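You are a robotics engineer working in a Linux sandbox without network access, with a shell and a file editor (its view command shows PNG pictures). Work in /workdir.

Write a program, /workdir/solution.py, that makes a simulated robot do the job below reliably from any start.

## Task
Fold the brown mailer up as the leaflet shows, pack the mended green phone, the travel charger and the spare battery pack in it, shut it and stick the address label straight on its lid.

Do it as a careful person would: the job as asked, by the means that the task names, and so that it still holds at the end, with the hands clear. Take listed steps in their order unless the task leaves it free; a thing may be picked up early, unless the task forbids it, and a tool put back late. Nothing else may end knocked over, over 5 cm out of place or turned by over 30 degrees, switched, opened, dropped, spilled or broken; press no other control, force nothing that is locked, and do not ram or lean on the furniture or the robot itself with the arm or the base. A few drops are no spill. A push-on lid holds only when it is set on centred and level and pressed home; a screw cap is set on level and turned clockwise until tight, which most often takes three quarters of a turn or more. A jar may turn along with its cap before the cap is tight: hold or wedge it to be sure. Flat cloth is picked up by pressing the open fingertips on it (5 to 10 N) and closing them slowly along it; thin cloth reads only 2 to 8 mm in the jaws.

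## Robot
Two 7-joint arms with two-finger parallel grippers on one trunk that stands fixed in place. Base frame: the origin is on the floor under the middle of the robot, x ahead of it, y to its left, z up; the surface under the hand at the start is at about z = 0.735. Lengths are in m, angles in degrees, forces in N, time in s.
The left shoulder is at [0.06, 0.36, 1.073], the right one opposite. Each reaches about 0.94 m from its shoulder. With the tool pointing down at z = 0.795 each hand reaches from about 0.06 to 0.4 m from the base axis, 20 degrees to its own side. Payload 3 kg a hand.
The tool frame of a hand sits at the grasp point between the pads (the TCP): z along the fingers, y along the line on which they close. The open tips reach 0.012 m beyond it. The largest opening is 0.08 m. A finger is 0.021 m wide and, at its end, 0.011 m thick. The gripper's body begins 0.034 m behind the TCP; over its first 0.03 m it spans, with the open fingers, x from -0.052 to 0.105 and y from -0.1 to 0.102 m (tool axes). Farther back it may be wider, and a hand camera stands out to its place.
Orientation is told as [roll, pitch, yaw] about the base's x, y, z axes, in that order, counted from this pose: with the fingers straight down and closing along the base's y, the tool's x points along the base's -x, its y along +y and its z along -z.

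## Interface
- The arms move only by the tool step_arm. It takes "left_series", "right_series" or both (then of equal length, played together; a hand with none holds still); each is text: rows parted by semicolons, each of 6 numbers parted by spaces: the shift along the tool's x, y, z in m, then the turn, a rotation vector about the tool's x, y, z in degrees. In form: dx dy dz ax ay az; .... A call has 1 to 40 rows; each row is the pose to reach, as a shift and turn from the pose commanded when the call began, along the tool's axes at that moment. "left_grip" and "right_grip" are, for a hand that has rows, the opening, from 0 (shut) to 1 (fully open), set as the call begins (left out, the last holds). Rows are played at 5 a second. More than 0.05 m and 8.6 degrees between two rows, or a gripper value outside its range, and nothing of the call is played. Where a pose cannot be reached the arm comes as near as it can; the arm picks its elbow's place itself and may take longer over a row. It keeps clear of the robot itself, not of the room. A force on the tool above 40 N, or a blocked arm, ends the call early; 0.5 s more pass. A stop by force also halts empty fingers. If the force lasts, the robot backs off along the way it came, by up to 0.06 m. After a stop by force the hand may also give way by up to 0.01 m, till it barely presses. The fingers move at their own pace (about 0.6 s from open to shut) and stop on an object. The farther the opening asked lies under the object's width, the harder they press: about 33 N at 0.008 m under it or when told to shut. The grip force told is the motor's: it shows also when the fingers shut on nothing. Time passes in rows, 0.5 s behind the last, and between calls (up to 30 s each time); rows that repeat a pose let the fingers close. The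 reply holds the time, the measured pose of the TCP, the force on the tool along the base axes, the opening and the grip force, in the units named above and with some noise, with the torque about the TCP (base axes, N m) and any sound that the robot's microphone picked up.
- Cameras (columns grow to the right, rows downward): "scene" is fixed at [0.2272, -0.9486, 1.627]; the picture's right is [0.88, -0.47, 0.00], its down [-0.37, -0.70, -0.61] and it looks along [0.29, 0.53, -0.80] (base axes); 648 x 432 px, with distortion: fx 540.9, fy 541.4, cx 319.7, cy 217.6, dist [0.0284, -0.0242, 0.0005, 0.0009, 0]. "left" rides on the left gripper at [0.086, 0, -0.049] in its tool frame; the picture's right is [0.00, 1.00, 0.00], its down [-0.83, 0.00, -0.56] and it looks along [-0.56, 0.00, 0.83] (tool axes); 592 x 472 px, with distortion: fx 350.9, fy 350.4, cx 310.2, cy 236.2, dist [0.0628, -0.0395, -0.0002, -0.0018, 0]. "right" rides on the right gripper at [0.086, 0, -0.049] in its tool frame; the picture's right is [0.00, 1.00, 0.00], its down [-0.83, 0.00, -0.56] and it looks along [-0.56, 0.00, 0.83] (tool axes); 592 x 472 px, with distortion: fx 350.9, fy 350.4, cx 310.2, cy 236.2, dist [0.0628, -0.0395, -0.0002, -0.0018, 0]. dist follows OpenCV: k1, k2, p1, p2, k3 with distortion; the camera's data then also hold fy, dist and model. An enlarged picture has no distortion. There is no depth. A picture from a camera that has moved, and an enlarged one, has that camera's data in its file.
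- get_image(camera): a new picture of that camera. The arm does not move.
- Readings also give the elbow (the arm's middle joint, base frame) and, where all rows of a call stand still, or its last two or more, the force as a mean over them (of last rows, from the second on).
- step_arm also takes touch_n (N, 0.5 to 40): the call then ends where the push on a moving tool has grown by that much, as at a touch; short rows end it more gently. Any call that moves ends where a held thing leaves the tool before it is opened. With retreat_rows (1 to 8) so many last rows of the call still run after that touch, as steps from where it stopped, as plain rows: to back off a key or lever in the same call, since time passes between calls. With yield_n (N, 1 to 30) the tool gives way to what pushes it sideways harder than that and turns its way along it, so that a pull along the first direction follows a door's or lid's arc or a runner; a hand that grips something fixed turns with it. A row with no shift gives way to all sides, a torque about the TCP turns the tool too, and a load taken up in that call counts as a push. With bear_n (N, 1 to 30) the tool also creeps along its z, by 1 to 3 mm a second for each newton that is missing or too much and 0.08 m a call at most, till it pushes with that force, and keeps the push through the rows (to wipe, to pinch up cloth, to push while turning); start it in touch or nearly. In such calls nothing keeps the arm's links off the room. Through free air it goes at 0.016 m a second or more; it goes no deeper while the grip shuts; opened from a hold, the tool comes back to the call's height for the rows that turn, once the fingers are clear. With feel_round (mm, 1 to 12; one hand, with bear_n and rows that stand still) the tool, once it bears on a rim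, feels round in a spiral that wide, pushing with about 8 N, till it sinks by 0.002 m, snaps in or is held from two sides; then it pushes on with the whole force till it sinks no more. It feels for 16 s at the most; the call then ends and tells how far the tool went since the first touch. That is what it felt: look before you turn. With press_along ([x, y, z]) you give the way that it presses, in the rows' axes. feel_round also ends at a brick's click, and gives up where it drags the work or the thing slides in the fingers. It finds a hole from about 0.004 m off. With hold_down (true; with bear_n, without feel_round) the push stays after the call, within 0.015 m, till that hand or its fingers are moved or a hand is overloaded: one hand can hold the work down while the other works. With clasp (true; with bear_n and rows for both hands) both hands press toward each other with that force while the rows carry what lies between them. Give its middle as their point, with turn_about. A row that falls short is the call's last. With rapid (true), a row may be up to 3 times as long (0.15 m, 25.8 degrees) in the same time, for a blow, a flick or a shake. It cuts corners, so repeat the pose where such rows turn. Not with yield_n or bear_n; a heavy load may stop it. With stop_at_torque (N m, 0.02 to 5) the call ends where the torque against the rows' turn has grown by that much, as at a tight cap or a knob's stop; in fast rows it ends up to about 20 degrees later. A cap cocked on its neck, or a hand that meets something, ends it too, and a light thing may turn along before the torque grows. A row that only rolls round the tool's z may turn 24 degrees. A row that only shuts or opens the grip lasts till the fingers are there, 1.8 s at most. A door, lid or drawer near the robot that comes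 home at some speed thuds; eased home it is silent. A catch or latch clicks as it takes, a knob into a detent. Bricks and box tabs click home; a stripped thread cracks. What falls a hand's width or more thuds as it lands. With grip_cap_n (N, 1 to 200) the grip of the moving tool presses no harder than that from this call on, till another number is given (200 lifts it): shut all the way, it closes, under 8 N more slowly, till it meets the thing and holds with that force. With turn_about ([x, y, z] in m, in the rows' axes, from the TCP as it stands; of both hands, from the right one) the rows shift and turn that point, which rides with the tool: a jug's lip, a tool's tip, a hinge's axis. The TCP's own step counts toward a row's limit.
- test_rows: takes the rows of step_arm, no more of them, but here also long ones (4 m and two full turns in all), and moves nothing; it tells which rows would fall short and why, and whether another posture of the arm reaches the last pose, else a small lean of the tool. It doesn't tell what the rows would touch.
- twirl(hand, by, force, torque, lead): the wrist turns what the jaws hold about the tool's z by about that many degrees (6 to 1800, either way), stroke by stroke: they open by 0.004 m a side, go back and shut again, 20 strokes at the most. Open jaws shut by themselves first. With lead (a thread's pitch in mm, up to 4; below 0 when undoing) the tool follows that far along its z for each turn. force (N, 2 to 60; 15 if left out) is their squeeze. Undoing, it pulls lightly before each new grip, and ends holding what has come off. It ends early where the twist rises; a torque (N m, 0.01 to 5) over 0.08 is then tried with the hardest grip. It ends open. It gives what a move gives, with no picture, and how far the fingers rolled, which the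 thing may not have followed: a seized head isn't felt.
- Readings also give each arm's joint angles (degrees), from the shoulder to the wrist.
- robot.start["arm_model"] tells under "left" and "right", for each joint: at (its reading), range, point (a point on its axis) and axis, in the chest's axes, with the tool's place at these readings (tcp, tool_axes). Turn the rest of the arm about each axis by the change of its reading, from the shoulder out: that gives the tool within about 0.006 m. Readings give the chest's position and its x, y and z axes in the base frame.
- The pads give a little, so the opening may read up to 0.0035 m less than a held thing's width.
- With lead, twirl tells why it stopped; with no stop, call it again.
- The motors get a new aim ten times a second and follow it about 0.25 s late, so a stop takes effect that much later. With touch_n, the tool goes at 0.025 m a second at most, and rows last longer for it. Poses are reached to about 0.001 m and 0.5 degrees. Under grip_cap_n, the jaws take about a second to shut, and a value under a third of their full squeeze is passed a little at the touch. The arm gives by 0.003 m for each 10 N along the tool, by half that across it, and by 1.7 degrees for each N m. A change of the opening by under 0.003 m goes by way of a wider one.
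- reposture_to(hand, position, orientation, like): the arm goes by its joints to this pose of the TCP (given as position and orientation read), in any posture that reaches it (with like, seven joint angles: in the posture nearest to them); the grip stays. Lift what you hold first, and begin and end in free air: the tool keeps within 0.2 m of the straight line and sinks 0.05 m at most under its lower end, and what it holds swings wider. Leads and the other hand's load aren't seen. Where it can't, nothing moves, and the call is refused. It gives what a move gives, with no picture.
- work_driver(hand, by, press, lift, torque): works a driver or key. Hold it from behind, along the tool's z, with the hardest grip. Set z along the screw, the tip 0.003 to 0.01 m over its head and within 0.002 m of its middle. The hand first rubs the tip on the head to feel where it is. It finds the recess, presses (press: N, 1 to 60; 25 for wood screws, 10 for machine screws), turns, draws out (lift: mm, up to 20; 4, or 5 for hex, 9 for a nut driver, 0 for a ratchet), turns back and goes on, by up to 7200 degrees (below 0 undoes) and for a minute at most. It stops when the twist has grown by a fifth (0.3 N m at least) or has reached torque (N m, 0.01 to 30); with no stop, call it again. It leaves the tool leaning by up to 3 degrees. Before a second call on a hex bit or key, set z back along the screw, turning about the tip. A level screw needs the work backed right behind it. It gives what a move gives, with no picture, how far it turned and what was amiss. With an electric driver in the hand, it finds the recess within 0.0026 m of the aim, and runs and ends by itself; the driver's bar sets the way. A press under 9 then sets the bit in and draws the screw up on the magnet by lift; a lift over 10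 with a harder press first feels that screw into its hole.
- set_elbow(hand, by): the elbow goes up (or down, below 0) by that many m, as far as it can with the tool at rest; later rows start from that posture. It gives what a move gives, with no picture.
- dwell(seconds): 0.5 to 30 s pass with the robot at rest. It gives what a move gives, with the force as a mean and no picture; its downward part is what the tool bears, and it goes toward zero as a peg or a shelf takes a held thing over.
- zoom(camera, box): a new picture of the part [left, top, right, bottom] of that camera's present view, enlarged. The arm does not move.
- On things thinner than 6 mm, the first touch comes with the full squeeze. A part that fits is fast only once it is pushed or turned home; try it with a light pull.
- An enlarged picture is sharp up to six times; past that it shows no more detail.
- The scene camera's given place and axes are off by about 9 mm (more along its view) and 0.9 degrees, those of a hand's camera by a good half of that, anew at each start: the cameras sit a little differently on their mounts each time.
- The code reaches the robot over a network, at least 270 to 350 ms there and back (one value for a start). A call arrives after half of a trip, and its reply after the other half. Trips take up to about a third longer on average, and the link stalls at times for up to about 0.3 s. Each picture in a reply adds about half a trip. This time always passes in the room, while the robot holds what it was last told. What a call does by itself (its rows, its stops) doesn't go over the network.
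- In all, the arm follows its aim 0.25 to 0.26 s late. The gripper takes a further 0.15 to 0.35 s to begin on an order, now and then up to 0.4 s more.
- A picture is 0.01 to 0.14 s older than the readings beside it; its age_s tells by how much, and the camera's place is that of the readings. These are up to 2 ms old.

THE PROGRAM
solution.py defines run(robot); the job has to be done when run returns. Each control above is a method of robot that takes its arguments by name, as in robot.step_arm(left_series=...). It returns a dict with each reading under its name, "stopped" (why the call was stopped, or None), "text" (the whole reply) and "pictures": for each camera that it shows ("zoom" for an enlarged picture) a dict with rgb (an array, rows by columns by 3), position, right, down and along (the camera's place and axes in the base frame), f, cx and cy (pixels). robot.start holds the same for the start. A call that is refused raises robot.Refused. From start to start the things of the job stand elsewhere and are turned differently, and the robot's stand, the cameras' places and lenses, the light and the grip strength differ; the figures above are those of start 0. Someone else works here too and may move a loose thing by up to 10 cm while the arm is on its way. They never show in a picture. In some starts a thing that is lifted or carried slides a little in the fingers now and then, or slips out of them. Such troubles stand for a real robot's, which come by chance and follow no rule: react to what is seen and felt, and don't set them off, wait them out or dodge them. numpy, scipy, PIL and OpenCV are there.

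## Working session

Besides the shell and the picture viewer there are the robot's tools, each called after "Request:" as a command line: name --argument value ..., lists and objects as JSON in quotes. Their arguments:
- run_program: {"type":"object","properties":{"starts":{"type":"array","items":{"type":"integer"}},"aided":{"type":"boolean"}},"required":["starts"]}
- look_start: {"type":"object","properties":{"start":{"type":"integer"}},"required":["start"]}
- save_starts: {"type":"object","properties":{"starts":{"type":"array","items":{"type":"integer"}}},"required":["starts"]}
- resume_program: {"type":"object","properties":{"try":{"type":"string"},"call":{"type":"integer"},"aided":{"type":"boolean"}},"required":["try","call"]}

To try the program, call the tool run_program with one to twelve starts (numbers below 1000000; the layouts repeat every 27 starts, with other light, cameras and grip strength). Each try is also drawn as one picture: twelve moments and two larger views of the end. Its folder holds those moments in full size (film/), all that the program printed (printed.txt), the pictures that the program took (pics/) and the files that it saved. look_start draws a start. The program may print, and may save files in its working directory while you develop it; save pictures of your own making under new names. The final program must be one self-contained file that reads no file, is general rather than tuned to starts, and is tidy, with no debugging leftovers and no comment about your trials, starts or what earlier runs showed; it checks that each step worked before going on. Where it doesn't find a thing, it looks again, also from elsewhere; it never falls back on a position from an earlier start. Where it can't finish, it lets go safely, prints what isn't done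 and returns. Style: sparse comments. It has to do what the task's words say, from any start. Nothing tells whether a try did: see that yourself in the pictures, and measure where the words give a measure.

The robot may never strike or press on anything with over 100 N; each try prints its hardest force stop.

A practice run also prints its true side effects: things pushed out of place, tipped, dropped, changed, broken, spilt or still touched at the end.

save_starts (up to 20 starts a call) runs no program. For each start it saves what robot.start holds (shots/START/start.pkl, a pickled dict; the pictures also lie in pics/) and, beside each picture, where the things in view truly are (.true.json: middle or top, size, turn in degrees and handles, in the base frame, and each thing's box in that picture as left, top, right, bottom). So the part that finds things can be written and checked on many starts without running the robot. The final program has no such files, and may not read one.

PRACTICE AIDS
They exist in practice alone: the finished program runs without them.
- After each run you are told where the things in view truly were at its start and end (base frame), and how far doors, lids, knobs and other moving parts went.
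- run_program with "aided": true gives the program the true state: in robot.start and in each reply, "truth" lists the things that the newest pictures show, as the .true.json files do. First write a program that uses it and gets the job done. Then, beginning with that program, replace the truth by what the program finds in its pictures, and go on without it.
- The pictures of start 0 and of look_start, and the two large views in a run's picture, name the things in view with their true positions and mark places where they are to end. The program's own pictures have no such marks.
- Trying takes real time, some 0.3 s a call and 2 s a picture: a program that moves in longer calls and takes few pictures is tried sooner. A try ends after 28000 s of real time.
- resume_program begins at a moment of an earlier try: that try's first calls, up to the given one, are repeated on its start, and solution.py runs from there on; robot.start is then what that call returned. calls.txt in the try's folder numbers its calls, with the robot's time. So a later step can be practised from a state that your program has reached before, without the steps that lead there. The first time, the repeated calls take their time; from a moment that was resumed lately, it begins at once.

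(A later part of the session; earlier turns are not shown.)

```bash
cd /workdir; cat dev/eyes.py dev/plan.py
```

```text
def chart():
    """Which panel lies at each millimetre of the flat blank, and points along every panel's rim."""
    owner=np.full((600,600),-1,np.int16); rim=[]
    for i,(_,_,_,outline) in enumerate(PANELS.values()):
        pts=np.array(outline); cv2.fillPoly(owner,[np.int32((pts+300)*16)],i,shift=4)
        turn=np.sign(cv2.contourArea(np.float32(pts),True))
        for a,b in zip(pts,np.roll(pts,-1,0)):
            n=int(norm(b-a)/6+.3); d=unit(b-a)
            rim+=[(i,*(a+(b-a)*(k+.5)/n),d[1]*turn,-d[0]*turn) for k in range(n)]
    return owner,np.array(rim)
OWNER,RIM=chart()
class Shot:
    """A picture without distortion, with the balls that stand for the arms in front of it."""
    def __init__(s,camera,pic,balls):
        s.camera=camera; s.C=np.array(pic['position'])*1000; s.R=np.array([pic['right'],pic['down'],pic['along']])
        s.K=np.array([[pic['f'],0,pic['cx']],[0,pic.get('fy') or pic['f'],pic['cy']],[0,0,1]])
        rgb=np.float32(pic['rgb'])/255; s.size=rgb.shape[1::-1]
        if pic.get('dist') is not None:
            rgb=cv2.remap(rgb,*cv2.initUndistortRectifyMap(s.K,np.array(pic['dist'],float),None,s.K,s.size,cv2.CV_32FC1),cv2.INTER_LINEAR,borderMode=cv2.BORDER_REPLICATE)
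        s.rgb=cv2.GaussianBlur(rgb,(0,0),.7); s.balls=balls[np.linalg.norm(balls[:,:3]-s.C,axis=1)>balls[:,3]+45]
    def pose(s,state):
        fix=np.array([state.get((s.camera,i),0.) for i in range(6)])
        return s.C+fix[3:]@s.R,Rot.from_rotvec(fix[:3],degrees=True).as_matrix()@s.R
    def project(s,P,state):
        C,R=s.pose(state); q=(P-C)@(s.K@R).T
        return q[...,:2]/np.maximum(q[...,2:],1)
    def inside(s,uv,margin=6): return ((uv>margin)&(uv<np.array(s.size)-margin)).all(-1)
    def sees(s,P,state):
        C=s.pose(state)[0]; ray=P-C; far=np.linalg.norm(ray,axis=-1,keepdims=True); to=s.balls[:,:3]-C
        t=np.clip(ray/far@to.T,0,far)
        return s.inside(s.project(P,state))&((to**2).sum(1)-2*t*(ray/far@to.T)+t*t>(s.balls[:,3]+4)**2).all(-1)
    def sample(s,uv): return cv2.remap(s.rgb,np.float32(uv),None,cv2.INTER_LINEAR,borderMode=cv2.BORDER_REPLICATE)
    def top_view(s,G,state):
        """The colours at a grid of points, and which of these are in sight."""
        seen=cv2.resize(np.uint8(s.sees(G[::3,::3],state)),G.shape[1::-1],interpolation=cv2.INTER_NEAREST)
        return s.sample(s.project(G,state)),seen>0
def grid(centre,half,step):
    a,b=[np.arange(-v,v+step/2,step) for v in half]
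    return np.stack(np.broadcast_arrays(centre[0]+a[:,None],centre[1]+b,float(centre[2])),-1)
def warmth(rgb):
    """1 on card and wood, -1 on the mat, about 0 on what is grey."""
    r,g,b=np.moveaxis(rgb,-1,0)
    return np.clip((r-(g+b)/2)/(r+g+b+.05)/.11,-1,1)
def placed(state):
    M=Rz(state['yaw']); c=vec(state['x'],state['y'],CARD+state.get('z',0))
    F=panel_frames(state).values()
    return M@np.array([R for R,t in F]),np.array([t for R,t in F])@M.T+c
def first_hit(C,P,Rs,ts):
    """The panel that each ray from C through P meets first, and where (1 is at P)."""
    o=np.einsum('kji,kj->ki',Rs,C-ts)[:,None]; d=(P-C)@Rs
    t=-(o[...,2]-1.5*np.sign(o[...,2]))/np.where(np.abs(d[...,2])<1e-6,1e-6,d[...,2])
    ij=np.clip(o[...,:2]+t[...,None]*d[...,:2]+300.5,0,599).astype(int)
    t=np.where((OWNER[ij[...,1],ij[...,0]]==np.arange(len(Rs))[:,None])&(t>0),t,9)
    return np.where(t.min(0)<9,t.argmin(0),-1),t.min(0)
class Edges:
    """The mailer's edges as a picture should show them."""
    def __init__(s,shot,state,skip=()):
        Rs,ts=placed(state); C=shot.pose(state)[0]; k=RIM[:,0].astype(int); R=Rs[k]; s.shot=shot
        out=(R[:,:,:2]@RIM[:,3:,None])[...,0]; face=R[:,:,2]; along=np.cross(face,out)
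        P=(R[:,:,:2]@RIM[:,1:3,None])[...,0]+ts[k]; ray=(P-C)/np.linalg.norm(P-C,axis=1,keepdims=True)
        n=np.cross(along,ray); length=np.linalg.norm(n,axis=1); n*=(np.sign((n*out).sum(1))/(length+1e-9))[:,None]
        side=1.5*np.sign((n*face).sum(1)); P=P+face*side[:,None]; far=np.linalg.norm(P-C,axis=1)
        front=first_hit(C,P-n,Rs,ts); behind,t=first_hit(C,P+n*3.5,Rs,ts); depth=(t-1)*far
        keep=(length>.3)&((front[0]==k)|((front[1]-1)*far>-5))&(depth>7)&shot.sees(P,state)&~np.isin(k,skip)
        s.k=k[keep]; s.local=np.c_[RIM[:,1:3],side][keep]; s.P=P[keep]; s.n=n[keep]; s.free=behind[keep]<0
        s.uv=shot.project(s.P,state); s.step=shot.project(s.P+s.n,state)-s.uv
    def shifts(s,state,frames):
        """How many millimetres each edge point lies farther out in another state."""
        P=(frames[0][s.k]@s.local[...,None])[...,0]+frames[1][s.k]
        return ((s.shot.project(P,state)-s.uv)*s.step).sum(1)/(s.step**2).sum(1)
    def evidence(s,t):
        """How much like the card's edge the picture looks at the offsets t."""
        if not len(s.k): return np.zeros((0,len(t)))
        pixel=1/np.linalg.norm(s.step,axis=1); w=np.maximum(pixel,.6)[:,None]
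        a,b=[s.shot.sample(s.uv[:,None]+s.step[:,None]*(t+d)[...,None]) for d in(-w,w)]
        e=np.linalg.norm(a-b,axis=2)/(np.linalg.norm(a+b,axis=2)/2+.15)
        return e/(e+.12)+.25*np.where(s.free[:,None],warmth(a)-warmth(b),0)*np.minimum(1,e*4)
def refine(shots,state,loose,reach=(8,4,2,1),skip=()):
    """Fits the values named in loose (each with its spread) to the edges in the pictures."""
    start=dict(state); state=dict(state); keys=list(loose); spread=np.array([loose[k] for k in keys],float)
    for sigma in reach:
        t=np.linspace(-2.5,2.5,41)*sigma; J=[]; found=[]; weight=[]
        tries=[{**state,k:state.get(k,0)+.05} for k in keys]; tries=[(v,placed(v)) for v in tries]
        for shot in shots:
            E=Edges(shot,state,skip); e=E.evidence(t); best=(e*np.exp(-t**2/sigma**2/8)).argmax(1)
            w=np.maximum(e-e[np.arange(len(e)),best,None]*.7,0)*(np.abs(t-t[best,None])<max(1.5,sigma/3))+1e-9
            found.append(w@t/w.sum(1)); weight.append(np.maximum(e[np.arange(len(e)),best]-.2,0)**2)
            J.append(np.array([E.shifts(*v)/.05 for v in tries]).T)
        J,found,weight=np.vstack(J),np.hstack(found),np.hstack(weight)
        off=np.array([state.get(k,0)-start.get(k,0) for k in keys]); d=off*0
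        for scale in(3,2,1,.6,.5):
            w=weight/(1+((found-J@d)/scale/sigma)**2)**2/sigma
            d=np.linalg.solve(J.T@(J*w[:,None])+np.diag(spread**-2),J.T@(w*found)-off/spread**2)
        state.update({k:state.get(k,0)+v for k,v in zip(keys,d)})
    return state
def support(shots,state,panels=None,skip=()):
    """The share of the edges in sight that the pictures bear out, and their number."""
    good=[]
    for shot in shots:
        E=Edges(shot,state,skip); e=E.evidence(np.linspace(-1.5,1.5,5))
        good+=list(e.max(1)[np.isin(E.k,panels) if panels else slice(None)]>.42)
    return (float(np.mean(good)) if good else 0.),len(good)
def search(shots,state,reach,turn,step,skip=()):
    """Tries the mailer's outline all over a square and a range of turns."""
    shifts=np.float32(grid((0,0,0),(reach,reach),step).reshape(-1,1,3)); best=[]
    warm=[cv2.GaussianBlur(warmth(shot.rgb),(0,0),2*shot.K[0,0]/norm(shot.C-vec(state['x'],state['y'],CARD))) for shot in shots]
    for yaw in state['yaw']+np.arange(-turn,turn+1,4):
        guess={**state,'yaw':yaw}; score=np.zeros(len(shifts))
        for shot,image in zip(shots,warm):
            E=Edges(shot,guess,skip); P,n=E.P[E.free][::2],E.n[E.free][::2]
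            if not len(P): continue
            a,b=[np.float32(shot.project(shifts+P+n*d,state)) for d in(-step*.8,step*.8)]
            score+=((cv2.remap(image,a,None,cv2.INTER_LINEAR)-cv2.remap(image,b,None,cv2.INTER_LINEAR))*shot.inside(a)*shot.inside(b)).sum(1)
        dx,dy,_=shifts[score.argmax(),0]; best.append((score.max(),{**guess,'x':state['x']+dx,'y':state['y']+dy}))
    return max(best,key=lambda v:v[0])[1]
def family(*names):
    """The numbers of these panels and of all that hang on them."""
    names=set(names)
    for name,(parent,*_) in PANELS.items():
        if parent in names: names.add(name)
    return [i for i,name in enumerate(PANELS) if name in names]
def merit(shots,state,window=2):
    return sum((Edges(shot,state).evidence(np.linspace(-window,window,5)).max(1)-.48).sum() for shot in shots)
def scan(shots,state,name,lo,hi):
    """The angle of one hinge that suits the pictures best."""
    lever={'BW':215,'L':150,'LOW':126,'ROW':126}.get(name,60); now=state.get(name,0)
    return max(span(lo,hi,220/lever),key=lambda a:merit(shots,{**state,name:a},2.5)-min(abs(a-now),30)*.06)
def fit_mailer(shots,box,unknown):
    """The mailer's state, or None; unknown gives the range of each hinge that may have moved."""
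    walls={k:(62,97) for k in('FW','BW') if box.get(k,0)>50}; free=walls|unknown; skip=family(*unknown); fits=[]
    for reach,turn in((0,0),(1,0),(48,20),(152,60)):
        state=search(shots,box,reach,turn,8,skip) if turn else dict(box)
        if reach: state=refine(shots,state,POSE|{k:4 for k in walls},(10,6,4,2),skip)
        for k in PANELS:
            if k in free: state[k]=scan(shots,state,k,*free[k])
        state=refine(shots,state,POSE|{k:4 for k in PANELS if k in state},(5,3,2,1,1)); share,count=support(shots,state)
        print('   support %.2f'%share,count)
        if share>.7 and count>35: fits.append((merit(shots,state),state))
        if share>.86 and count>35: break
    return max(fits,key=lambda f:f[0])[1] if fits else None
POSE=dict(x=20,y=20,yaw=8)
SIZES=dict(battery=(44,62,17),charger=(36,44,21),phone=(48,112,16),label=(62,80,0))
def coloured(kind,rgb,state):
    """Where a picture has the colour of that thing; the card's colour serves as white balance."""
    r,g,b=np.moveaxis(rgb*np.float32(vec(.76,.63,.47)/state['card']),-1,0); total=r+g+b+.03; warm=(r-b)/total; green=(g-(r+b)/2)/total
    if kind=='mat': return (warm<-.1)&((g-b)/total>-.06)&((g-b)/total<.05)
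    if kind=='phone': return (g>r*1.06)&((g-b)/total>.055)
    if kind=='battery': return (warm<-.05)&((b-g)/total>.055)
    if kind=='label': return (b>.6)&(warm<.09)
    return (warm>-.085)&(warm<.07)&(np.abs(green)<.035)&(total<1.75)
def disc(d): return cv2.getStructuringElement(cv2.MORPH_ELLIPSE,(d,d))
def outlines(mask,close,thin):
    mask=cv2.morphologyEx(np.uint8(mask),cv2.MORPH_CLOSE,disc(close))
    cv2.drawContours(mask,cv2.findContours(mask,cv2.RETR_EXTERNAL,cv2.CHAIN_APPROX_SIMPLE)[0],-1,1,-1)
    return cv2.findContours(cv2.morphologyEx(mask,cv2.MORPH_OPEN,disc(thin)),cv2.RETR_EXTERNAL,cv2.CHAIN_APPROX_NONE)[0]
def spot(shot,state,kind,centre,half):
    """Where that thing lies, with its top at the centre's height: a list of (misfit, x, y, heading of its short side)."""
    G=grid(centre,half,1); rgb,seen=shot.top_view(G,state); mask=coloured(kind,rgb,state)&seen; found=[]
    if kind=='charger':
        others=np.zeros(mask.shape,np.uint8)
        for other in('phone','battery'):
            for c in outlines(coloured(other,rgb,state),7,9): cv2.fillConvexPoly(others,cv2.convexHull(c),1)
        mask&=others==0
    *size,high=SIZES[kind]; C=shot.pose(state)[0]
    for c in outlines(mask,9 if kind=='battery' else 5,15):
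        if not .6<cv2.contourArea(c)/np.prod(size)<2: continue
        pts=c[:,0,::-1]+G[0,0,:2]; turns=np.arange(0,90,.5)
        first=turns[np.argmin([np.ptp(np.percentile(pts@Rz(a)[:2,:2],[4,96],axis=0),axis=0).prod() for a in turns])]; fits=[]
        for yaw in(first,first-90):
            M=Rz(yaw)[:2,:2]; lo,hi=np.percentile(pts@M,[4,96],axis=0)+[[-.5],[.5]]; eye=C[:2]@M
            flank=(np.clip(eye,lo,hi)-eye)*high/(C[2]-centre[2]); extra=hi-lo-size
            seen_flank=np.clip(extra,0,np.abs(flank))
            fits.append((np.abs(extra-seen_flank).sum()+np.prod(hi-lo)/cv2.contourArea(c)*30-30,*M@((lo+hi)/2+np.sign(flank)*seen_flank/2),yaw))
        found.append(min(fits))
    return sorted(f for f in found if f[0]<14)
def find_mat(shots,state):
    G=grid((570,-350,MAT),(500,440),4); score=np.zeros(G.shape[:2],np.float32); count=score+.01
    for shot in shots:
        rgb,seen=shot.top_view(G,state); score+=seen*coloured('mat',rgb,state); count+=seen
    share=score/count; local=(G-vec(state['x'],state['y'],0))@Rz(state['yaw']); ij=np.clip(local[...,:2]+300.5,0,599).astype(int)
    vote=np.float32((share*2-1)*(count>.5)*(OWNER[ij[...,1],ij[...,0]]<0))
    fit=cv2.boxFilter(vote,-1,(121,111),normalize=False,borderType=cv2.BORDER_CONSTANT)
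    return G[np.unravel_index(fit.argmax(),fit.shape)][:2]
def turn_of(a): return (a+180)%360-180
def phasor(a): return np.exp(1j*np.radians(a))
WEIGHT,SPREAD=45j,140
PUSHES=[(g*p.real+1j*p.imag,g*n.real+1j*n.imag) for g in(-1,1) for p,n in((25-111.7j,1j),(75-111.7j,1j),(15+266.2j,-1j),(42+266.2j,-1j),(219.3+30j,-1),(219.3-30j,-1),
    (195+47j,-1j),(195-47j,1j),(77.2+232j,-1),(136.8+78j,-1),(136.8-78j,-1),(133.6+172j,-1))]
HULL=np.array([g*p.real+1j*p.imag for g in(-1,1) for p in(30-112j,105-112j,137-95j,178-70j,220-46j,222+0j,220+46j,178+90j,150+135j,134+187j,100+230j,70+263j,22+266j)])
def pushed(point,normal,far):
    """The shift and the turn of the flat blank, in its own frame, when a point of its edge is pushed that far."""
    lever=((point-WEIGHT).conjugate()*normal).imag; pole=WEIGHT+1j*normal*SPREAD**2/lever
    turn=np.exp(1j*np.sign(lever)*far/abs(point-pole))
    return pole*(1-turn),turn
def plan_push(start,goal,blank_room,finger_room):
    """The first of the few pushes that take the blank to the goal; poses are complex (place, turn)."""
    far=np.arange(0,221,10.); point,normal=[np.array(v)[:,None] for v in zip(*PUSHES)]
    shift,turn=pushed(point,normal,far); finger=shift+turn*(point-normal*14); finger[:,0]-=normal[:,0]*10
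    place,turned,cost,first=np.array([start[0]]),np.array([start[1]]),np.zeros(1),None; best=(np.inf,None)
    for depth in range(5):
        c,e=place[:,None,None],turned[:,None,None]; C,E=c+e*shift,e*turn
        tight=np.maximum(0,-blank_room(C,E)); tight=np.maximum.accumulate(np.maximum(0,tight-tight[...,:1]),axis=2)
        blocked=np.maximum.accumulate(finger_room(c+e*finger)<0,axis=2)|(far==0)
        total=(cost[:,None,None]+1+far/500+tight/4+blocked*1e3).ravel(); C,E=C.ravel(),E.ravel()
        miss=np.hypot(abs(C-goal[0])/14,np.degrees(np.angle(E/goal[1]))/8)
        index=np.arange(len(total)); first=index if first is None else first[index//shift.size]
        done=total+np.maximum(miss-.5,0)*1.2; k=done.argmin()
        if done[k]<best[0]: best=done[k],first[k]
        if best[0]<depth+2.2: break
        rank=np.argsort(total+abs(C+E*WEIGHT-goal[0]-goal[1]*WEIGHT)/90+abs(np.angle(E/goal[1]))*1.6)[:3000]
        cells=np.c_[C.real/18,C.imag/18,np.angle(E)*7][rank].round()
        keep=rank[np.sort(np.unique(cells,axis=0,return_index=True)[1])[:120]]
        place,turned,cost,first=C[keep],E[keep],total[keep],first[keep]
    if best[0]>500: raise Trouble('no room to push the mailer')
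    i,j=divmod(best[1],len(far)); print('   plan %.1f'%best[0],PUSHES[i],far[j])
    return *PUSHES[i],far[j]
```

```bash
cd /workdir; cat dev/fold.py
```

```text
TIP,BACK,LABEL=12,11,810.3
def heading(a): return np.array([cos(a),sin(a),0.])
def lean(d,t,x=None):
    """Tool axes with the wrist leaning by t toward heading d and the camera toward heading x."""
    return rot(heading(d+90),t)@frame(-UP,x=heading(d if x is None else x))
def drop(R,w=0):
    """How far the fingers reach below the TCP."""
    return TIP*-R[2,2]+9*abs(R[2,0])+(w/2+10)*abs(R[2,1])
def against(P,n,R,w=0):
    """The TCP at which a fingertip touches the point P of a face whose outward normal is n."""
    q=np.tanh(6*R.T@n)
    return P-R@[-9*q[0],-(w/2+10)*q[1],TIP]
def span(a,b,step): return np.linspace(a,b,int(np.ceil(abs(b-a)/step))+1)
STROKES=dict(back=([-32,15,35,52,90,120,150],(-16,9,24,40,77,77,77),(36,34,33,31,30,30,30),(-4,6,10,11,9,9,9),(46,41,39,37,33,30,38),(14,11,15,24,26,24,21)),
    low=([-30,40,88],(55,30,20),(28,30,32),(0,0,0),(43,42,37),(5,5,7)),
    high=([25,90,120,155],(90,)*4,(10,19,19,19),(0,)*4,(46,32,27,33),(25,27,27,27)))
def ear_pose(g,stroke,e,w=0):
    """The pose that has pushed an ear of side g to the angle e, touching it low so that its wall stays up."""
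    keys=STROKES[stroke]; k=1 if stroke=='back' else -1
    a,t,u,r,z=[np.interp(e,keys[0],v) for v in keys[1:]]
    R=Rz(-a)@rot(X,-u)@lean(0,t); Q=rot(X,-k*6); H=vec(90,k*51.3,0)
    along=Q@vec(cos(e),-k*sin(e),0); n=Q@vec(sin(e),k*cos(e),0)
    tip=np.array([(x,y,TIP) for x in(-9,9) for y in((w/2,w/2+10) if w else(-10,10))])*[1,np.sign(heading(90-a)@R[:,1]),1]@R.T
    p=np.linalg.solve([n,along,UP],[n@H+1.5-(tip@n).min(),along@(H-tip.mean(0))+r,z-tip[:,2].min()])
    return p*[g,1,1],R*np.outer([g,1,1],[1,g,1])
class Fold:
    def __init__(s,robot):
        s.b=Bot(robot); s.sc=robot.start['pictures'].get('scene') if 'pictures' in robot.start else None
        if s.sc is None: s.sc=s.b.pic('scene',show=False)
        s.A={}; s.place(vec(560,-400,CARD),np.eye(3)); s.top=150; s.braced=s.holding=None; s.unsure={}; s.clicked=False
    def place(s,c,M): s.c,s.M=s.b.ref=np.array(c,float),M
    def T(s,p,R): return s.c+s.M@p,s.M@R
    def at(s,h): return s.M.T@(s.b.pose(h)[0]-s.c)
    def aim(s,h): return s.M.T@(s.b.cmd[h][0]-s.c),s.M.T@s.b.cmd[h][1]
    def F(s,h): return s.M.T@s.b.force(h)
    def via(s,h,poses,**kw): return s.b.via(h,[s.T(p,R) for p,R in poses],**kw)
    def go(s,h,p,R=None,**kw): return s.via(h,[(p,s.aim(h)[1] if R is None else R)],**kw)
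    def shift(s,h,d,**kw): return s.b.shift(h,s.M@d,**kw)
    def touch(s,h,d,*a): return s.b.touch(h,s.M@d,*a)
    def rise(s,h):
        p=s.aim(h)[0]
        if p[2]<s.top-5: s.go(h,vec(p[0],p[1],s.top))
    def fly(s,h,p,R,*ahead,grip=None,then=()):
        s.rise(h)
        s.b.fly(h,[s.T(*w) for w in((vec(p[0],p[1],max(p[2],s.top)),R),(p,R))+ahead]+list(then))
        if p[2]<s.top: s.go(h,p,R,grip=grip)
    def rep(s,tag,*pts,half=60,fit=False):
        seen={}
        for P in pts:
            u,v=project(s.sc,s.c+s.M@vec(*P)); hh=half*2/3
            u=np.clip(u,half,648-half); v=np.clip(v,hh,432-hh)
            s.b.pic('scene',[u-half,v-hh,u+half,v+hh],show=False); seen.update(s.b.truth)
        new={short(k):t['now'] for k,t in seen.items() if 'now' in t}; m=seen.get('brown mailer')
        print('>>',tag,' '.join('%s=%.0f'%kv for kv in sorted(new.items()) if abs(kv[1])>2.9 and not(kv[0] in('RFE','RBE') and -14<kv[1]<0)),m and (m['centre'],m['yaw'],m['tilt']))
        return seen
    def hold(s,h,p,R,force=30,grip=70):
        b=s.b; p=vec(*p)
        s.go(h,p+UP*(drop(R,grip)+9),R,grip=grip,hold=1)
        b.touch(h,-UP*16)
        down=[float(v) for v in -R.T@UP]
        b.shift(h,0,hold=4,bear_n=force*.8,hold_down=True,press_along=down)
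        side=b.force(h)*[1,1,0]
        b.shift(h,side/2.4,step=.7,hold=3,bear_n=force,hold_down=True,press_along=down)
    def bear(s,h): s.b.sync(h); s.b.shift(h,0,hold=4,bear_n=30,hold_down=True,press_along=[float(v) for v in -s.b.cmd[h][1].T@UP])
    def let_go(s,h,up=15):
        b=s.b; b.sync(h); b.shift(h,UP*(up+22),step=14); b.sync(h)
    def level(s,h,z,tol=.5):
        for i in range(3):
            d=z-s.at(h)[2]
            if abs(d)<tol: break
            s.shift(h,UP*d*.8,hold=2,step=2)
    def pry(s,h,H,U,L,R,ang,pushes):
        """Lifts a flat panel's edge by friction. H: a point of its hinge, U: outward, L: its length."""
        P=lambda u,z:H+(u+BACK)*U+(z+TIP)*UP
        for attempt in range(3):
            s.via(h,[(P(L+7,25),R),(P(L+6,5),R),(P(L+6,2.5),R)],grip=0,hold=3)
            s.level(h,TIP-.3)
            for i in range(2):
                s.touch(h,-U*((s.at(h)-P(L-6,0))@U),2.5,1)
                if (s.at(h)-P(L,0))@U<3.5: break
            if s.at(h)[2]>TIP-.3: s.shift(h,U*2.5,hold=1); s.level(h,TIP-.8)
            for push in pushes:
                for i in range(5):
                    d=push-s.F(h)@U
                    if d<.15*push: break
                    s.shift(h,-U*min(d/2.6,3),step=1,hold=2)
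                if push<pushes[-1]: s.shift(h,UP*3.5,step=.7,hold=2)
            p0=s.aim(h)[0]; off=U*((s.at(h)-P(L,0))@U+.5); arc=lambda a:p0+L*(U*(cos(a)-1)+UP*sin(a))
            s.via(h,[(arc(a),R) for a in 57/L*np.array([.6,1.5,2.7,4,5.5])],hold=1)
            s.via(h,[(arc(a),R) for a in span(420/L,ang,130/L)],hold=2)
            held=s.F(h)@U>1
            s.rep('!'*int(abs(H[0])>100)+'pried %s'%held,H+U*L*.4+UP*20)
            s.via(h,[(P(0,0)+off+U*(L*cos(a)+1+(ang-a)*.3)+UP*(L*sin(a)+1),R) for a in span(ang*.9,ang*.1,500/L)])
            if held or len(pushes)>1: return off
        raise Trouble('panel would not lift')
    def crease(s,h,pose,k,goal):
        """Presses a long wall over, till the fingertip's place tells that it lies at the goal angle."""
        a=goal-6
        s.via(h,[pose(v) for v in span(132,a,2)],hold=2)
        for i in range(5):
            R=s.M.T@s.b.pose(h)[1]; tip=s.at(h)+R[:,2]*TIP
            edge=max((tip+R[:,j]*d for j,w in((0,10),(1,10.5)) for d in(-w,w)),key=lambda p:-k*p[1])
            now=181.6-np.degrees(np.arctan2(edge[2],51.3-k*edge[1])); print('   wall %.1f'%now)
            if now>goal-.8 or norm(s.F(h))>32: break
            a+=min(goal-now,4); s.via(h,[pose(a)],step=1.5,hold=2)
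    def front_wall(s):
        h,g='left','right'; H=vec(55,-51.3,0); U=-Y; L=60.4; s.A['FW']=None
        R=lean(0,0); RH=lean(122,28)
        s.fly(h,H+U*80+UP*150,R,(H+U*80,R),(H-U*30+UP*40,R)); s.fly(g,vec(-38,20,150),RH,(vec(-38,20,15),RH)); s.hold(g,(-38,20,0),RH)
        off=s.pry(h,H,U,L,R,42,[11]) if s.box.get('FW',0)<14 else U*0
        s.let_go(g); s.hold(g,(-45,150,0),RH)
        P=lambda u,z:H+off+(u+BACK)*U+(z+TIP)*UP
        def arc(a):
            if a<=90: return P(L*cos(a)+1.5*sin(a)-np.interp(a,[15,30,60,90],[1,3,1,0]),L*sin(a)-np.interp(a,[15,45,90],[9,10,10]))
            r=np.interp(a,[90,120],[50,55]); return P(r*cos(a)+1.5*sin(a),r*sin(a)-1.5*cos(a))
        s.via(h,[(arc(15)+U*6,R)]+[(arc(a),R) for a in span(15,130,4)])
        s.crease(h,lambda a:(arc(a),R),-1,151); s.rep('FW bent',(0,-30,20))
        s.b.sync(h)
        s.via(h,[(arc(a),R) for a in span(135,80,12)]+[(arc(80)+UP*40,R)])
        s.let_go(g,100); s.A['FW']=83; s.box.update(FW=85,LFE=-10,RFE=-10)
    def back_wall(s):
        h,g='right','left'; H=vec(-15,51.3,0); U=Y; L=215.7; s.A['BW']=None
        R=lean(0,0,0); RH=lean(-58,28)
        s.fly(h,vec(-42,285,150),R,(vec(-42,285,10),R),(vec(-15,285,20),lean(90,30)))
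        s.fly(g,vec(48,135,130),RH,(vec(48,135,20),RH),(vec(170,0,20),lean(-25,28))); s.hold(g,(48,135,0),RH)
        s.pry(h,vec(-42,212.2,0),U,54.8,R,52,[11]); s.rep('flap rest',(0,200,20)); s.box['TF']=26
        s.shift(h,vec(0,15,10))
        RH=lean(-25,28); s.let_go(g,30); s.go(g,vec(170,0,60),RH); s.hold(g,(170,0,0),RH,grip=60); s.braced=s.b.pose(g)[0]; s.way_out=vec(175,0,80)
        def pose(a):
            t=np.interp(a,[3,10,25,45,77,90,105,150],[28,32,40,50,57,48,32,10]); R=lean(90,t)
            r=np.interp(a,[5,15,30,45,60,77,90,105,120,150],[L-12,L-16,L-18,L-24,L-38,165,120,56,54,55])
            along=U*cos(a)+UP*sin(a); out=U*sin(a)-UP*cos(a)
            return H+along*r+out*1.5-R@vec(-10,0,TIP),R
        p,R=pose(4); p[2]=drop(R)+4.5
        s.via(h,[(p+U*24+UP*10,R),(p+U*22+UP*2,R),(p+U*18,R),(p+U*9,R),(p,R)]+[pose(a) for a in span(5.5,20,1.5)]); s.rep('BW 20',(0,130,20),half=90)
        s.via(h,[pose(a) for a in span(22,77,3)]); s.rep('BW 77',(0,70,80))
        s.via(h,[pose(a) for a in span(78,105,2)]); s.rep('BW 105',(0,30,80))
        s.via(h,[pose(a) for a in span(108,130,3)])
        s.crease(h,pose,1,151); s.rep('BW bent',(0,0,20))
        s.b.sync(h)
        s.via(h,[pose(a) for a in span(135,105,6)]+[(pose(105)[0]+U*d,lean(90,32)) for d in(10,20,35,60)])
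        s.top=290; s.A.update(BW=88,L=2,TF=26); s.box.update(BW=88,L=2,TF=26,LBE=-10,RBE=-10); s.rep('BW rest',(0,30,60),half=90)
    def turn_box(s,c,yaw):
        """Slides the mailer to another place by its front wall."""
        h='right'; b=s.b; c=np.r_[c,CARD]; now=s.box['yaw']; d=turn_of(yaw-now); options=[]; wall=s.box['FW']
        under=s.box.get('BW',0)>30
        for x,cam,turn in itertools.product((-32,32),(0,180),(d,d-360*np.sign(d))[:1+(abs(d)>120)]):
            R=lean(-90,5,cam); p=vec(x,-51.3-48*cos(wall),47.8); steps=np.linspace(0,1,int(max(abs(turn)/4,norm(c-s.c)/12))+2)
            way=[(p+vec(0,-y*under,z),lean(-90,5+t*under,cam)) for y,z,t in((45,70,15),(22,40,15),(5,14,7),(0,0,0))]
            slide=[(s.c+(c-s.c)*k+Rz(now+turn*k)@p,Rz(now+turn*k)@R) for k in steps]
            path=[s.T(way[0][0]+UP*(s.top-118),way[0][1]),s.T(*way[0])]+slide[::6]+[(c+Rz(yaw)@(way[0][0]+UP*z),Rz(yaw)@way[0][1]) for z in(0,s.top-118)]
            options.append((b.posture(h,path)[0][0]-abs(turn)/60+3*(x*cos(cam)>0),way,slide,path))
        _,way,slide,path=max(options,key=lambda o:o[0]); s.rise(h); b.fly(h,path); s.go(h,*way[0],grip=40); s.via(h,way[1:],step=14,hold=1)
        b.shift(h,0,grip=0,hold=4)
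        if not .5<b.width(h)<14: raise Trouble('nothing between the fingers')
        s.carrying=1; b.via(h,slide[1:],hold=1,loose=True); s.believe({**s.box,'x':c[0],'y':c[1],'yaw':yaw}); s.carrying=0
        b.shift(h,0,grip=40,hold=3); s.via(h,way[-2::-1],step=20)
    def ears(s,g):
        h='right'; k='LR'[g>0]; s.A[k+'BE']=None
        W=60 if g<0 else 46; back=lambda e,w=W:ear_pose(g,'back',e,w); low=lambda e:ear_pose(g,'low',e); high=lambda e:ear_pose(g,'high',e)
        p,R=back(-27,76)
        s.fly(h,p+vec(g*70,0,60),R,(p,R),back(50),back(150),low(0),high(150),(vec(g*235,-22,12),high(150)[1]),grip=76)
        s.via(h,[(p+vec(g*35,0,8),R),(p+vec(g*10,0,2),R),(p,R)]); s.rep('back ear start',(g*90,30,30),half=45)
        s.via(h,[back(e,76) for e in span(-27,2,6)]); s.via(h,[back(e) for e in span(10,156,6)],grip=W,hold=1,soft=True); s.rep('back ear bent',(g*90,30,30),half=45)
        p,R=back(85)
        s.via(h,[back(e) for e in span(145,85,12)]+[(p-R[:,2]*45,R),(vec(g*135,-95,100),low(-30)[1])]); s.rep('back ear rest',(g*70,50,30),half=45)
        s.A[k+'BE']=85; s.A[k+'FE']=None
        p,R=low(-30)
        s.via(h,[(p+vec(g*15,-10,50),R)],grip=0,hold=2)
        s.via(h,[(p+vec(0,-3,8),R),(p,R)]+[low(e) for e in span(-30,82,7)]); s.rep('front ear 88',(g*90,-30,30),half=45)
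        p,R=high(25)
        s.via(h,[low(e) for e in (70,50,30)]+[(p+vec(g*12,-8,8),R),(p,R)]); s.rep('front ear between',(g*90,-30,30),half=45)
        s.via(h,[high(e) for e in span(25,100,7)],hold=1); s.rep('front ear 100',(g*90,-30,30),half=45)
        s.via(h,[high(e) for e in span(105,155,7)],hold=1); s.rep('front ear bent',(g*90,-30,30),half=45)
        s.via(h,[high(e) for e in span(145,90,12)]+[(high(90)[0]+vec(g*15,0,d),R) for d in(0,55)]); s.rep('front ear rest',(g*90,-30,30),(g*70,50,30),half=45)
        s.A[k+'FE']=85; s.box.update({k+'FE':85,k+'BE':85})
    def walls(s,tag): s.rep(tag,(0,0,30),half=45)
    def square_up(s,g):
        h='right'; R=lean(-90,18 if g<0 else 8); x=g*50; s.A['FW']=s.A['BW']=None
        s.via(h,[(vec(g*130,-100,70),R),(vec(x,-100,52),R),(vec(x,-80,56),R),(vec(x,-63,56),R)],hold=1); s.walls('FW pushed')
        s.via(h,[(vec(x,-70,56),R),(vec(x,-85,60),R),(vec(x,-85,260),R),(vec(x,125,260),R),(vec(x,125,200),R),(vec(x,70,202),R),(vec(x,45,202),R),(vec(x,25,202),R)],hold=1); s.walls('BW pushed')
        s.via(h,[(vec(x,35,205),R),(vec(x,50,215),R),(vec(x,60,260),R),(vec(g*230,-20,260),R)]); s.walls('squared')
        s.A.update(FW=87,BW=87)
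    def side(s,g,flat):
        k='LR'[g>0]; s.A[k+'OW']=None
        h='right'; U=X*g; H=vec(g*93.2,-10,0); L=126.2; tilt=20 if g<0 else 4; R=lean(0,0,-90); R1=lean(-90,tilt); s.b.sounds=''
        s.fly(h,vec(g*245,-24,140),R,(vec(g*230,-24,12),R),(vec(g*85,-10,110),R1),(vec(g*90,-10,35),R1))
        if flat: s.pry(h,vec(g*158,-24,0),U,61.4,R,46,[4.5,8]); s.shift(h,vec(g*10,0,20)); s.rep('!side pried',(g*150,0,10),half=45)
        if g<0: s.square_up(g)
        P=lambda u,z,w=0:H+(u+BACK+w/2)*U+(z+TIP)*UP
        def arc(k):
            ow,curl,d,low,out,fwd=[np.interp(k,[0,10,20,30,40,50],v) for v in((0,0,24,50,74,92),(13,35,35,35,32,28),(0,0,0,3,16,24),(9,9,9,7,0,0),(10,16,26,26,12,0),(0,0,0,4,14,20))]
            a=ow+curl; E=H+U*(63*cos(ow)+(63-d)*cos(a)+d/16*sin(a))+UP*(63*sin(ow)+(63-d)*sin(a)-d/16*cos(a))
            Q=rot(Y,g*out)@lean(-90,fwd*tilt/20)
            return E+rot(Y,g*out)@(U*BACK+UP*(TIP-low)),Q
        p,Q=arc(0)
        s.via(h,[(p+U*10+UP*45,Q),(p+U*9+UP*8,Q),(p+U*7+UP*1,Q)]+[arc(k) for k in span(0,20,1.2)]); s.rep('side 24',(g*150,0,30))
        s.via(h,[arc(k) for k in span(21,50,1.2)]); s.rep('side up',(g*90,0,50)); s.walls('')
        R=R1
        def over(f,w):
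            u=-3.3-40*sin(f)+5.5*cos(f); z=61+40*cos(f)+5.5*sin(f)
            return P(u,z,w)
        s.via(h,[(over(f,0),R) for f in span(30,45,5)]); s.rep('side 45',(g*90,0,50)); s.walls('')
        for w in(20,40,60): s.go(h,over(45,w),grip=w,hold=1)
        s.via(h,[(over(f,60),R) for f in span(50,95,5)]); s.rep('side 95',(g*90,0,50)); s.walls('')
        mid=lambda w,z:H+U*(2.3-w/2)+UP*(z+TIP)
        for w,z in((52,53),(44,45),(44,33),(34,31)): s.go(h,mid(w,z),grip=w,hold=1,step=4,soft=True)
        s.rep('side rolled',(g*90,0,30),half=45)
    def lock(s,g):
        h='right'; k='LR'[g>0]; tilt=20 if g<0 else 4; R=lean(-90,tilt); s.b.sounds=''
        mid=lambda w,z:vec(g*(95.5-w/2),-10,z+TIP)
        seat=63.6-34*cos(tilt)+21*sin(tilt)
        for attempt in range(4):
            for i in range(3):
                if not s.go(h,mid(11,seat-6),grip=0,hold=5,step=4,soft=True,grip_cap_n=200)['stopped']: break
            if s.b.width(h)<5: raise Trouble('the wall is not between the fingers')
            s.go(h,mid(11,seat-23),step=2,hold=2,soft=True,grip_cap_n=(10,13,8,11)[attempt]); s.rep('side pressed',(g*90,0,30),half=45)
            if not s.b.last['stopped'] and s.F(h)[2]<31: s.shift(h,UP*max(-4,(s.F(h)[2]-34)/3.1),step=1,hold=2,soft=True); s.rep('side pressed',(g*90,0,30),half=45)
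            s.go(h,mid(11,seat-15),grip=15,hold=2,step=4,soft=True,grip_cap_n=200)
            s.go(h,mid(11,seat-25),step=2,soft=True,touch_n=24); s.rep('side home',(g*90,0,30),half=45)
            if s.b.heard('click'): break
        else: raise Trouble('no click')
        s.shift(h,-R[:,2]*80); s.rep('!side rest',(g*90,0,30),half=45)
        s.A.update({k+'OW':90,k+'WT':90,k+'IW':90})
    def lid_back(s):
        h='right'; R=lean(-90,12); s.A['L']=None
        P=lambda a:(vec(55,51.3+94*sin(a)-1.5,61+94*cos(a))-R@vec(-9,0,TIP),R)
        s.via(h,[(vec(75,-30,170),R),P(-8)]+[P(a) for a in span(0,80,5)],grip=0,hold=2); s.rep('lid back',(0,60,80))
        s.via(h,[P(a) for a in span(70,20,10)]+[(vec(75,40,220),R)]); s.rep('lid rest',(0,60,80)); s.A['L']=-36; s.box['L']=-36; s.top=240
    def lid_frame(s,tilt): return vec(0,51.3+61*cos(s.box['BW']),61*sin(s.box['BW'])),rot(X,tilt)
    def fork(s,g,tilt,angle,back=0):
        H,Q=s.lid_frame(tilt); d=90-90*g-g*angle; R=rot(X,max(tilt,tilt*.3))@lean(d,32,d)
        return H+Q@(vec(g*82,0,59)+heading(d)*38)-R[:,2]*back,R
    def straddle(s,g,tilt,u,v):
        H,Q=s.lid_frame(tilt); R=Q@lean(90-90*g,72,270-90*g)
        return H+Q@vec(g*(82-u),v,56)-R[:,2]*TIP,R
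    def wings(s):
        T=8; rest=s.box['BW']-90+s.box['L']; s.A['L']=None
        for g,h in((1,'right'),(-1,'left')):
            t=rest if g>0 else T
            s.fly(h,*s.fork(g,t,0,70),s.fork(g,T,0),s.fork(g,T,40),s.fork(g,T,80),grip=60)
            s.via(h,[s.fork(g,t,0,70),s.fork(g,t,0)],grip=60,hold=1); s.shift(h,UP*0,grip=16 if g>0 else 6,hold=3,loose=True)
            if g>0:
                s.via(h,[s.fork(g,a,0) for a in span(t,T,5)],hold=1,loose=True); s.shift(h,UP*0,grip=0,hold=3,loose=True)
                s.box['L']=T+90-s.box['BW']; s.keep({}); shot=s.snap(); s.tell('held %s'%s.measure([shot],{}),shot)
            s.rep('wing held',(0,50,110),half=70)
        for g,h in((-1,'left'),(1,'right')):
            s.via(h,[s.fork(g,T,a) for a in span(0,80,6)],grip=6,hold=2,loose=True); s.rep('wing turned',(g*82,50,110),half=50)
            s.via(h,[s.fork(g,T,a) for a in span(74,36,6)],loose=True)
            s.via(h,[s.fork(g,T,36),s.fork(g,T,36,45)],grip=24,loose=True); s.rep('wing free',(g*82,50,110),half=50)
            s.via(h,[s.fork(g,T,10,130)]); p,R=s.straddle(g,T,-130,0)
            s.b.fly(h,[s.T(*w) for w in((p+UP*50,R),s.straddle(g,T,-52,5),s.straddle(g,T,28,-2))])
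            s.via(h,[s.straddle(g,T,-75,0),s.straddle(g,T,-52,5)],grip=30,hold=1)
            s.via(h,[s.straddle(g,T,u,v) for u,v in((-35,3),(-10,-9),(10,-11),(28,-11))],step=6,hold=1,loose=True); s.rep('wing pushed',(g*82,50,110),half=50)
            s.go(h,*s.straddle(g,T,28,-2),grip=0,grip_cap_n=12,step=2,hold=4,loose=True); s.rep('wing squeezed',(g*82,50,110),half=50)
        s.unsqueeze('right',1,T)
    def unsqueeze(s,h,g,T):
        s.go(h,*s.straddle(g,T,28,-11),grip=34,grip_cap_n=200,hold=2,loose=True)
        s.via(h,[s.straddle(g,T,-10,-11),s.straddle(g,T,-60,0)],step=12,loose=True); s.rep('wing rest',(g*82,50,110),half=50)
    def corner(s,tilt,deep,cam,x=25):
        H,Q=s.lid_frame(tilt); R=Q@rot(X,-36)@lean(0,0,cam)
        return H+Q@vec(x,0,100)+R[:,2]*(deep-TIP),R
    def shut(s):
        h='right'; T=8; W=40; cam=0; D=25
        s.shift(h,vec(30,-20,60)); s.top=270; s.box.update(LLW=92,RLW=92); s.inspect(RLW=(0,120))
        s.fly(h,*s.corner(T,-60,cam),s.corner(T,D,cam),s.corner(66,D,cam),(vec(25,-20,75),lean(90,10,cam)),grip=W)
        s.via(h,[s.corner(T,-35,cam)],grip=W); s.via(h,[s.corner(T,D,cam)],step=5,hold=2,loose=True); s.rep('flap folded',(0,30,130),half=70)
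        s.unsqueeze('left',-1,T); s.shift('left',vec(-30,0,60))
        for a,e in((T,24),(24,45),(45,66)):
            s.via(h,[s.corner(t,D,cam) for t in span(a,e,2)],hold=1,loose=True); s.rep('lid %d'%e,(0,0,80),half=60)
        def press(tilt):
            H,Q=s.lid_frame(tilt); R=rot(X,np.interp(tilt,[66,78,90],[30,0,-5]))@lean(0,0,cam)
            return H+Q@vec(25,1.5,69)-R@vec(0,W/2*np.sign(R[1,1]),TIP),R
        s.via(h,[press(t) for t in span(67,80,1.5)],hold=1,loose=True); s.rep('lid 80',(0,0,60),half=50)
        s.via(h,[press(t) for t in span(82,96,2)],hold=2,soft=True,touch_n=15); s.rep('lid 90',(0,0,60),half=50)
        s.shift(h,UP*60,step=15); s.rep('lid rest',(0,0,60),half=50)
    def take_label(s,L,yaw):
        h='left'; b=s.b; F=heading(yaw); R=frame(F*cos(42)-UP*sin(42),x=np.cross(UP,F)); P=lambda d,z:(L+F*(d-40)+UP*z,R)
        b.fly(h,[P(-50,60),P(0,8),P(-35,100),s.T(*s.label_pose(0,90)),s.T(*s.label_pose(1))])
        b.go(h,*P(-25,8),grip=34); b.exact(h,*P(1,7)); b.shift(h,0,grip=0,hold=5,soft=True)
        b.via(h,[P(-7,21),P(-30,62)],step=4,loose=True); b.via(h,[P(-35,100)],loose=True)
    def label_pose(s,k,up=0):
        R=frame(Y*cos(42)-UP*sin(42),x=-X); span_,high=[np.interp(k,[0,.25,.5,.75,1],v) for v in((49,57,63,67,68),(50,39,28,18,10))]
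        return vec(20,41-span_,62+high+up)-R[:,2]*TIP,R
    def lay_label(s):
        h,g='left','right'; RG=lean(60,52); tip=lambda z:vec(22,27,62+z+drop(RG,0))-RG[:,2]*TIP*[1,1,0]
        s.via(h,[s.label_pose(0,90),s.label_pose(0,12)],step=25,loose=True); p,R=s.label_pose(0,6); s.b.exact(h,*s.T(p,R)); s.rep('label over',(20,0,70),half=50); print(s.b.truth.get('address label'))
        for k in(0,.25,.5,.75,1):
            s.via(h,[s.label_pose(k)],step=3,hold=1,loose=True); s.rep('label %.2f'%k,(20,0,70),half=50); print(s.b.truth.get('address label'))
        s.b.fly(g,[s.T(tip(0)+vec(130,40,80),RG),s.T(tip(0),RG)])
        s.via(g,[(tip(30)+vec(40,40,0),RG),(tip(6),RG)],grip=0,hold=1); s.shift(g,-UP*10,step=2,hold=2); s.rep('label pinned',(20,0,70),half=50)
        p,R=s.label_pose(1)
        s.go(h,p+R[:,1]*np.sign(R[2,1])*4,grip=9,hold=2,loose=True); s.rep('label open',(20,0,70),half=50)
        s.shift(h,-Y*14+UP*2,step=2,loose=True); s.rep('label left',(20,0,70),half=50)
        s.shift(h,-Y*20+UP*6,step=3,loose=True); s.rep('label left',(20,0,70),half=50); print(s.b.truth.get('address label'))
        s.shift(h,vec(-60,-20,80)); s.b.go(h,vec(400,100,1000))
        s.shift(g,UP*50,step=10); R=lean(0,0,0)
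        s.go(g,vec(20,31,100),R,grip=0)
        s.via(g,[(vec(x,y,62+TIP+dz+.045*(y-50)),R) for y in(28,0,-28) for x in(3,37) for dz in(6,0,-3,-3,6)],step=8); s.shift(g,UP*60); s.rep('label pressed',(20,0,70),half=50); print(s.b.truth.get('address label'))
```

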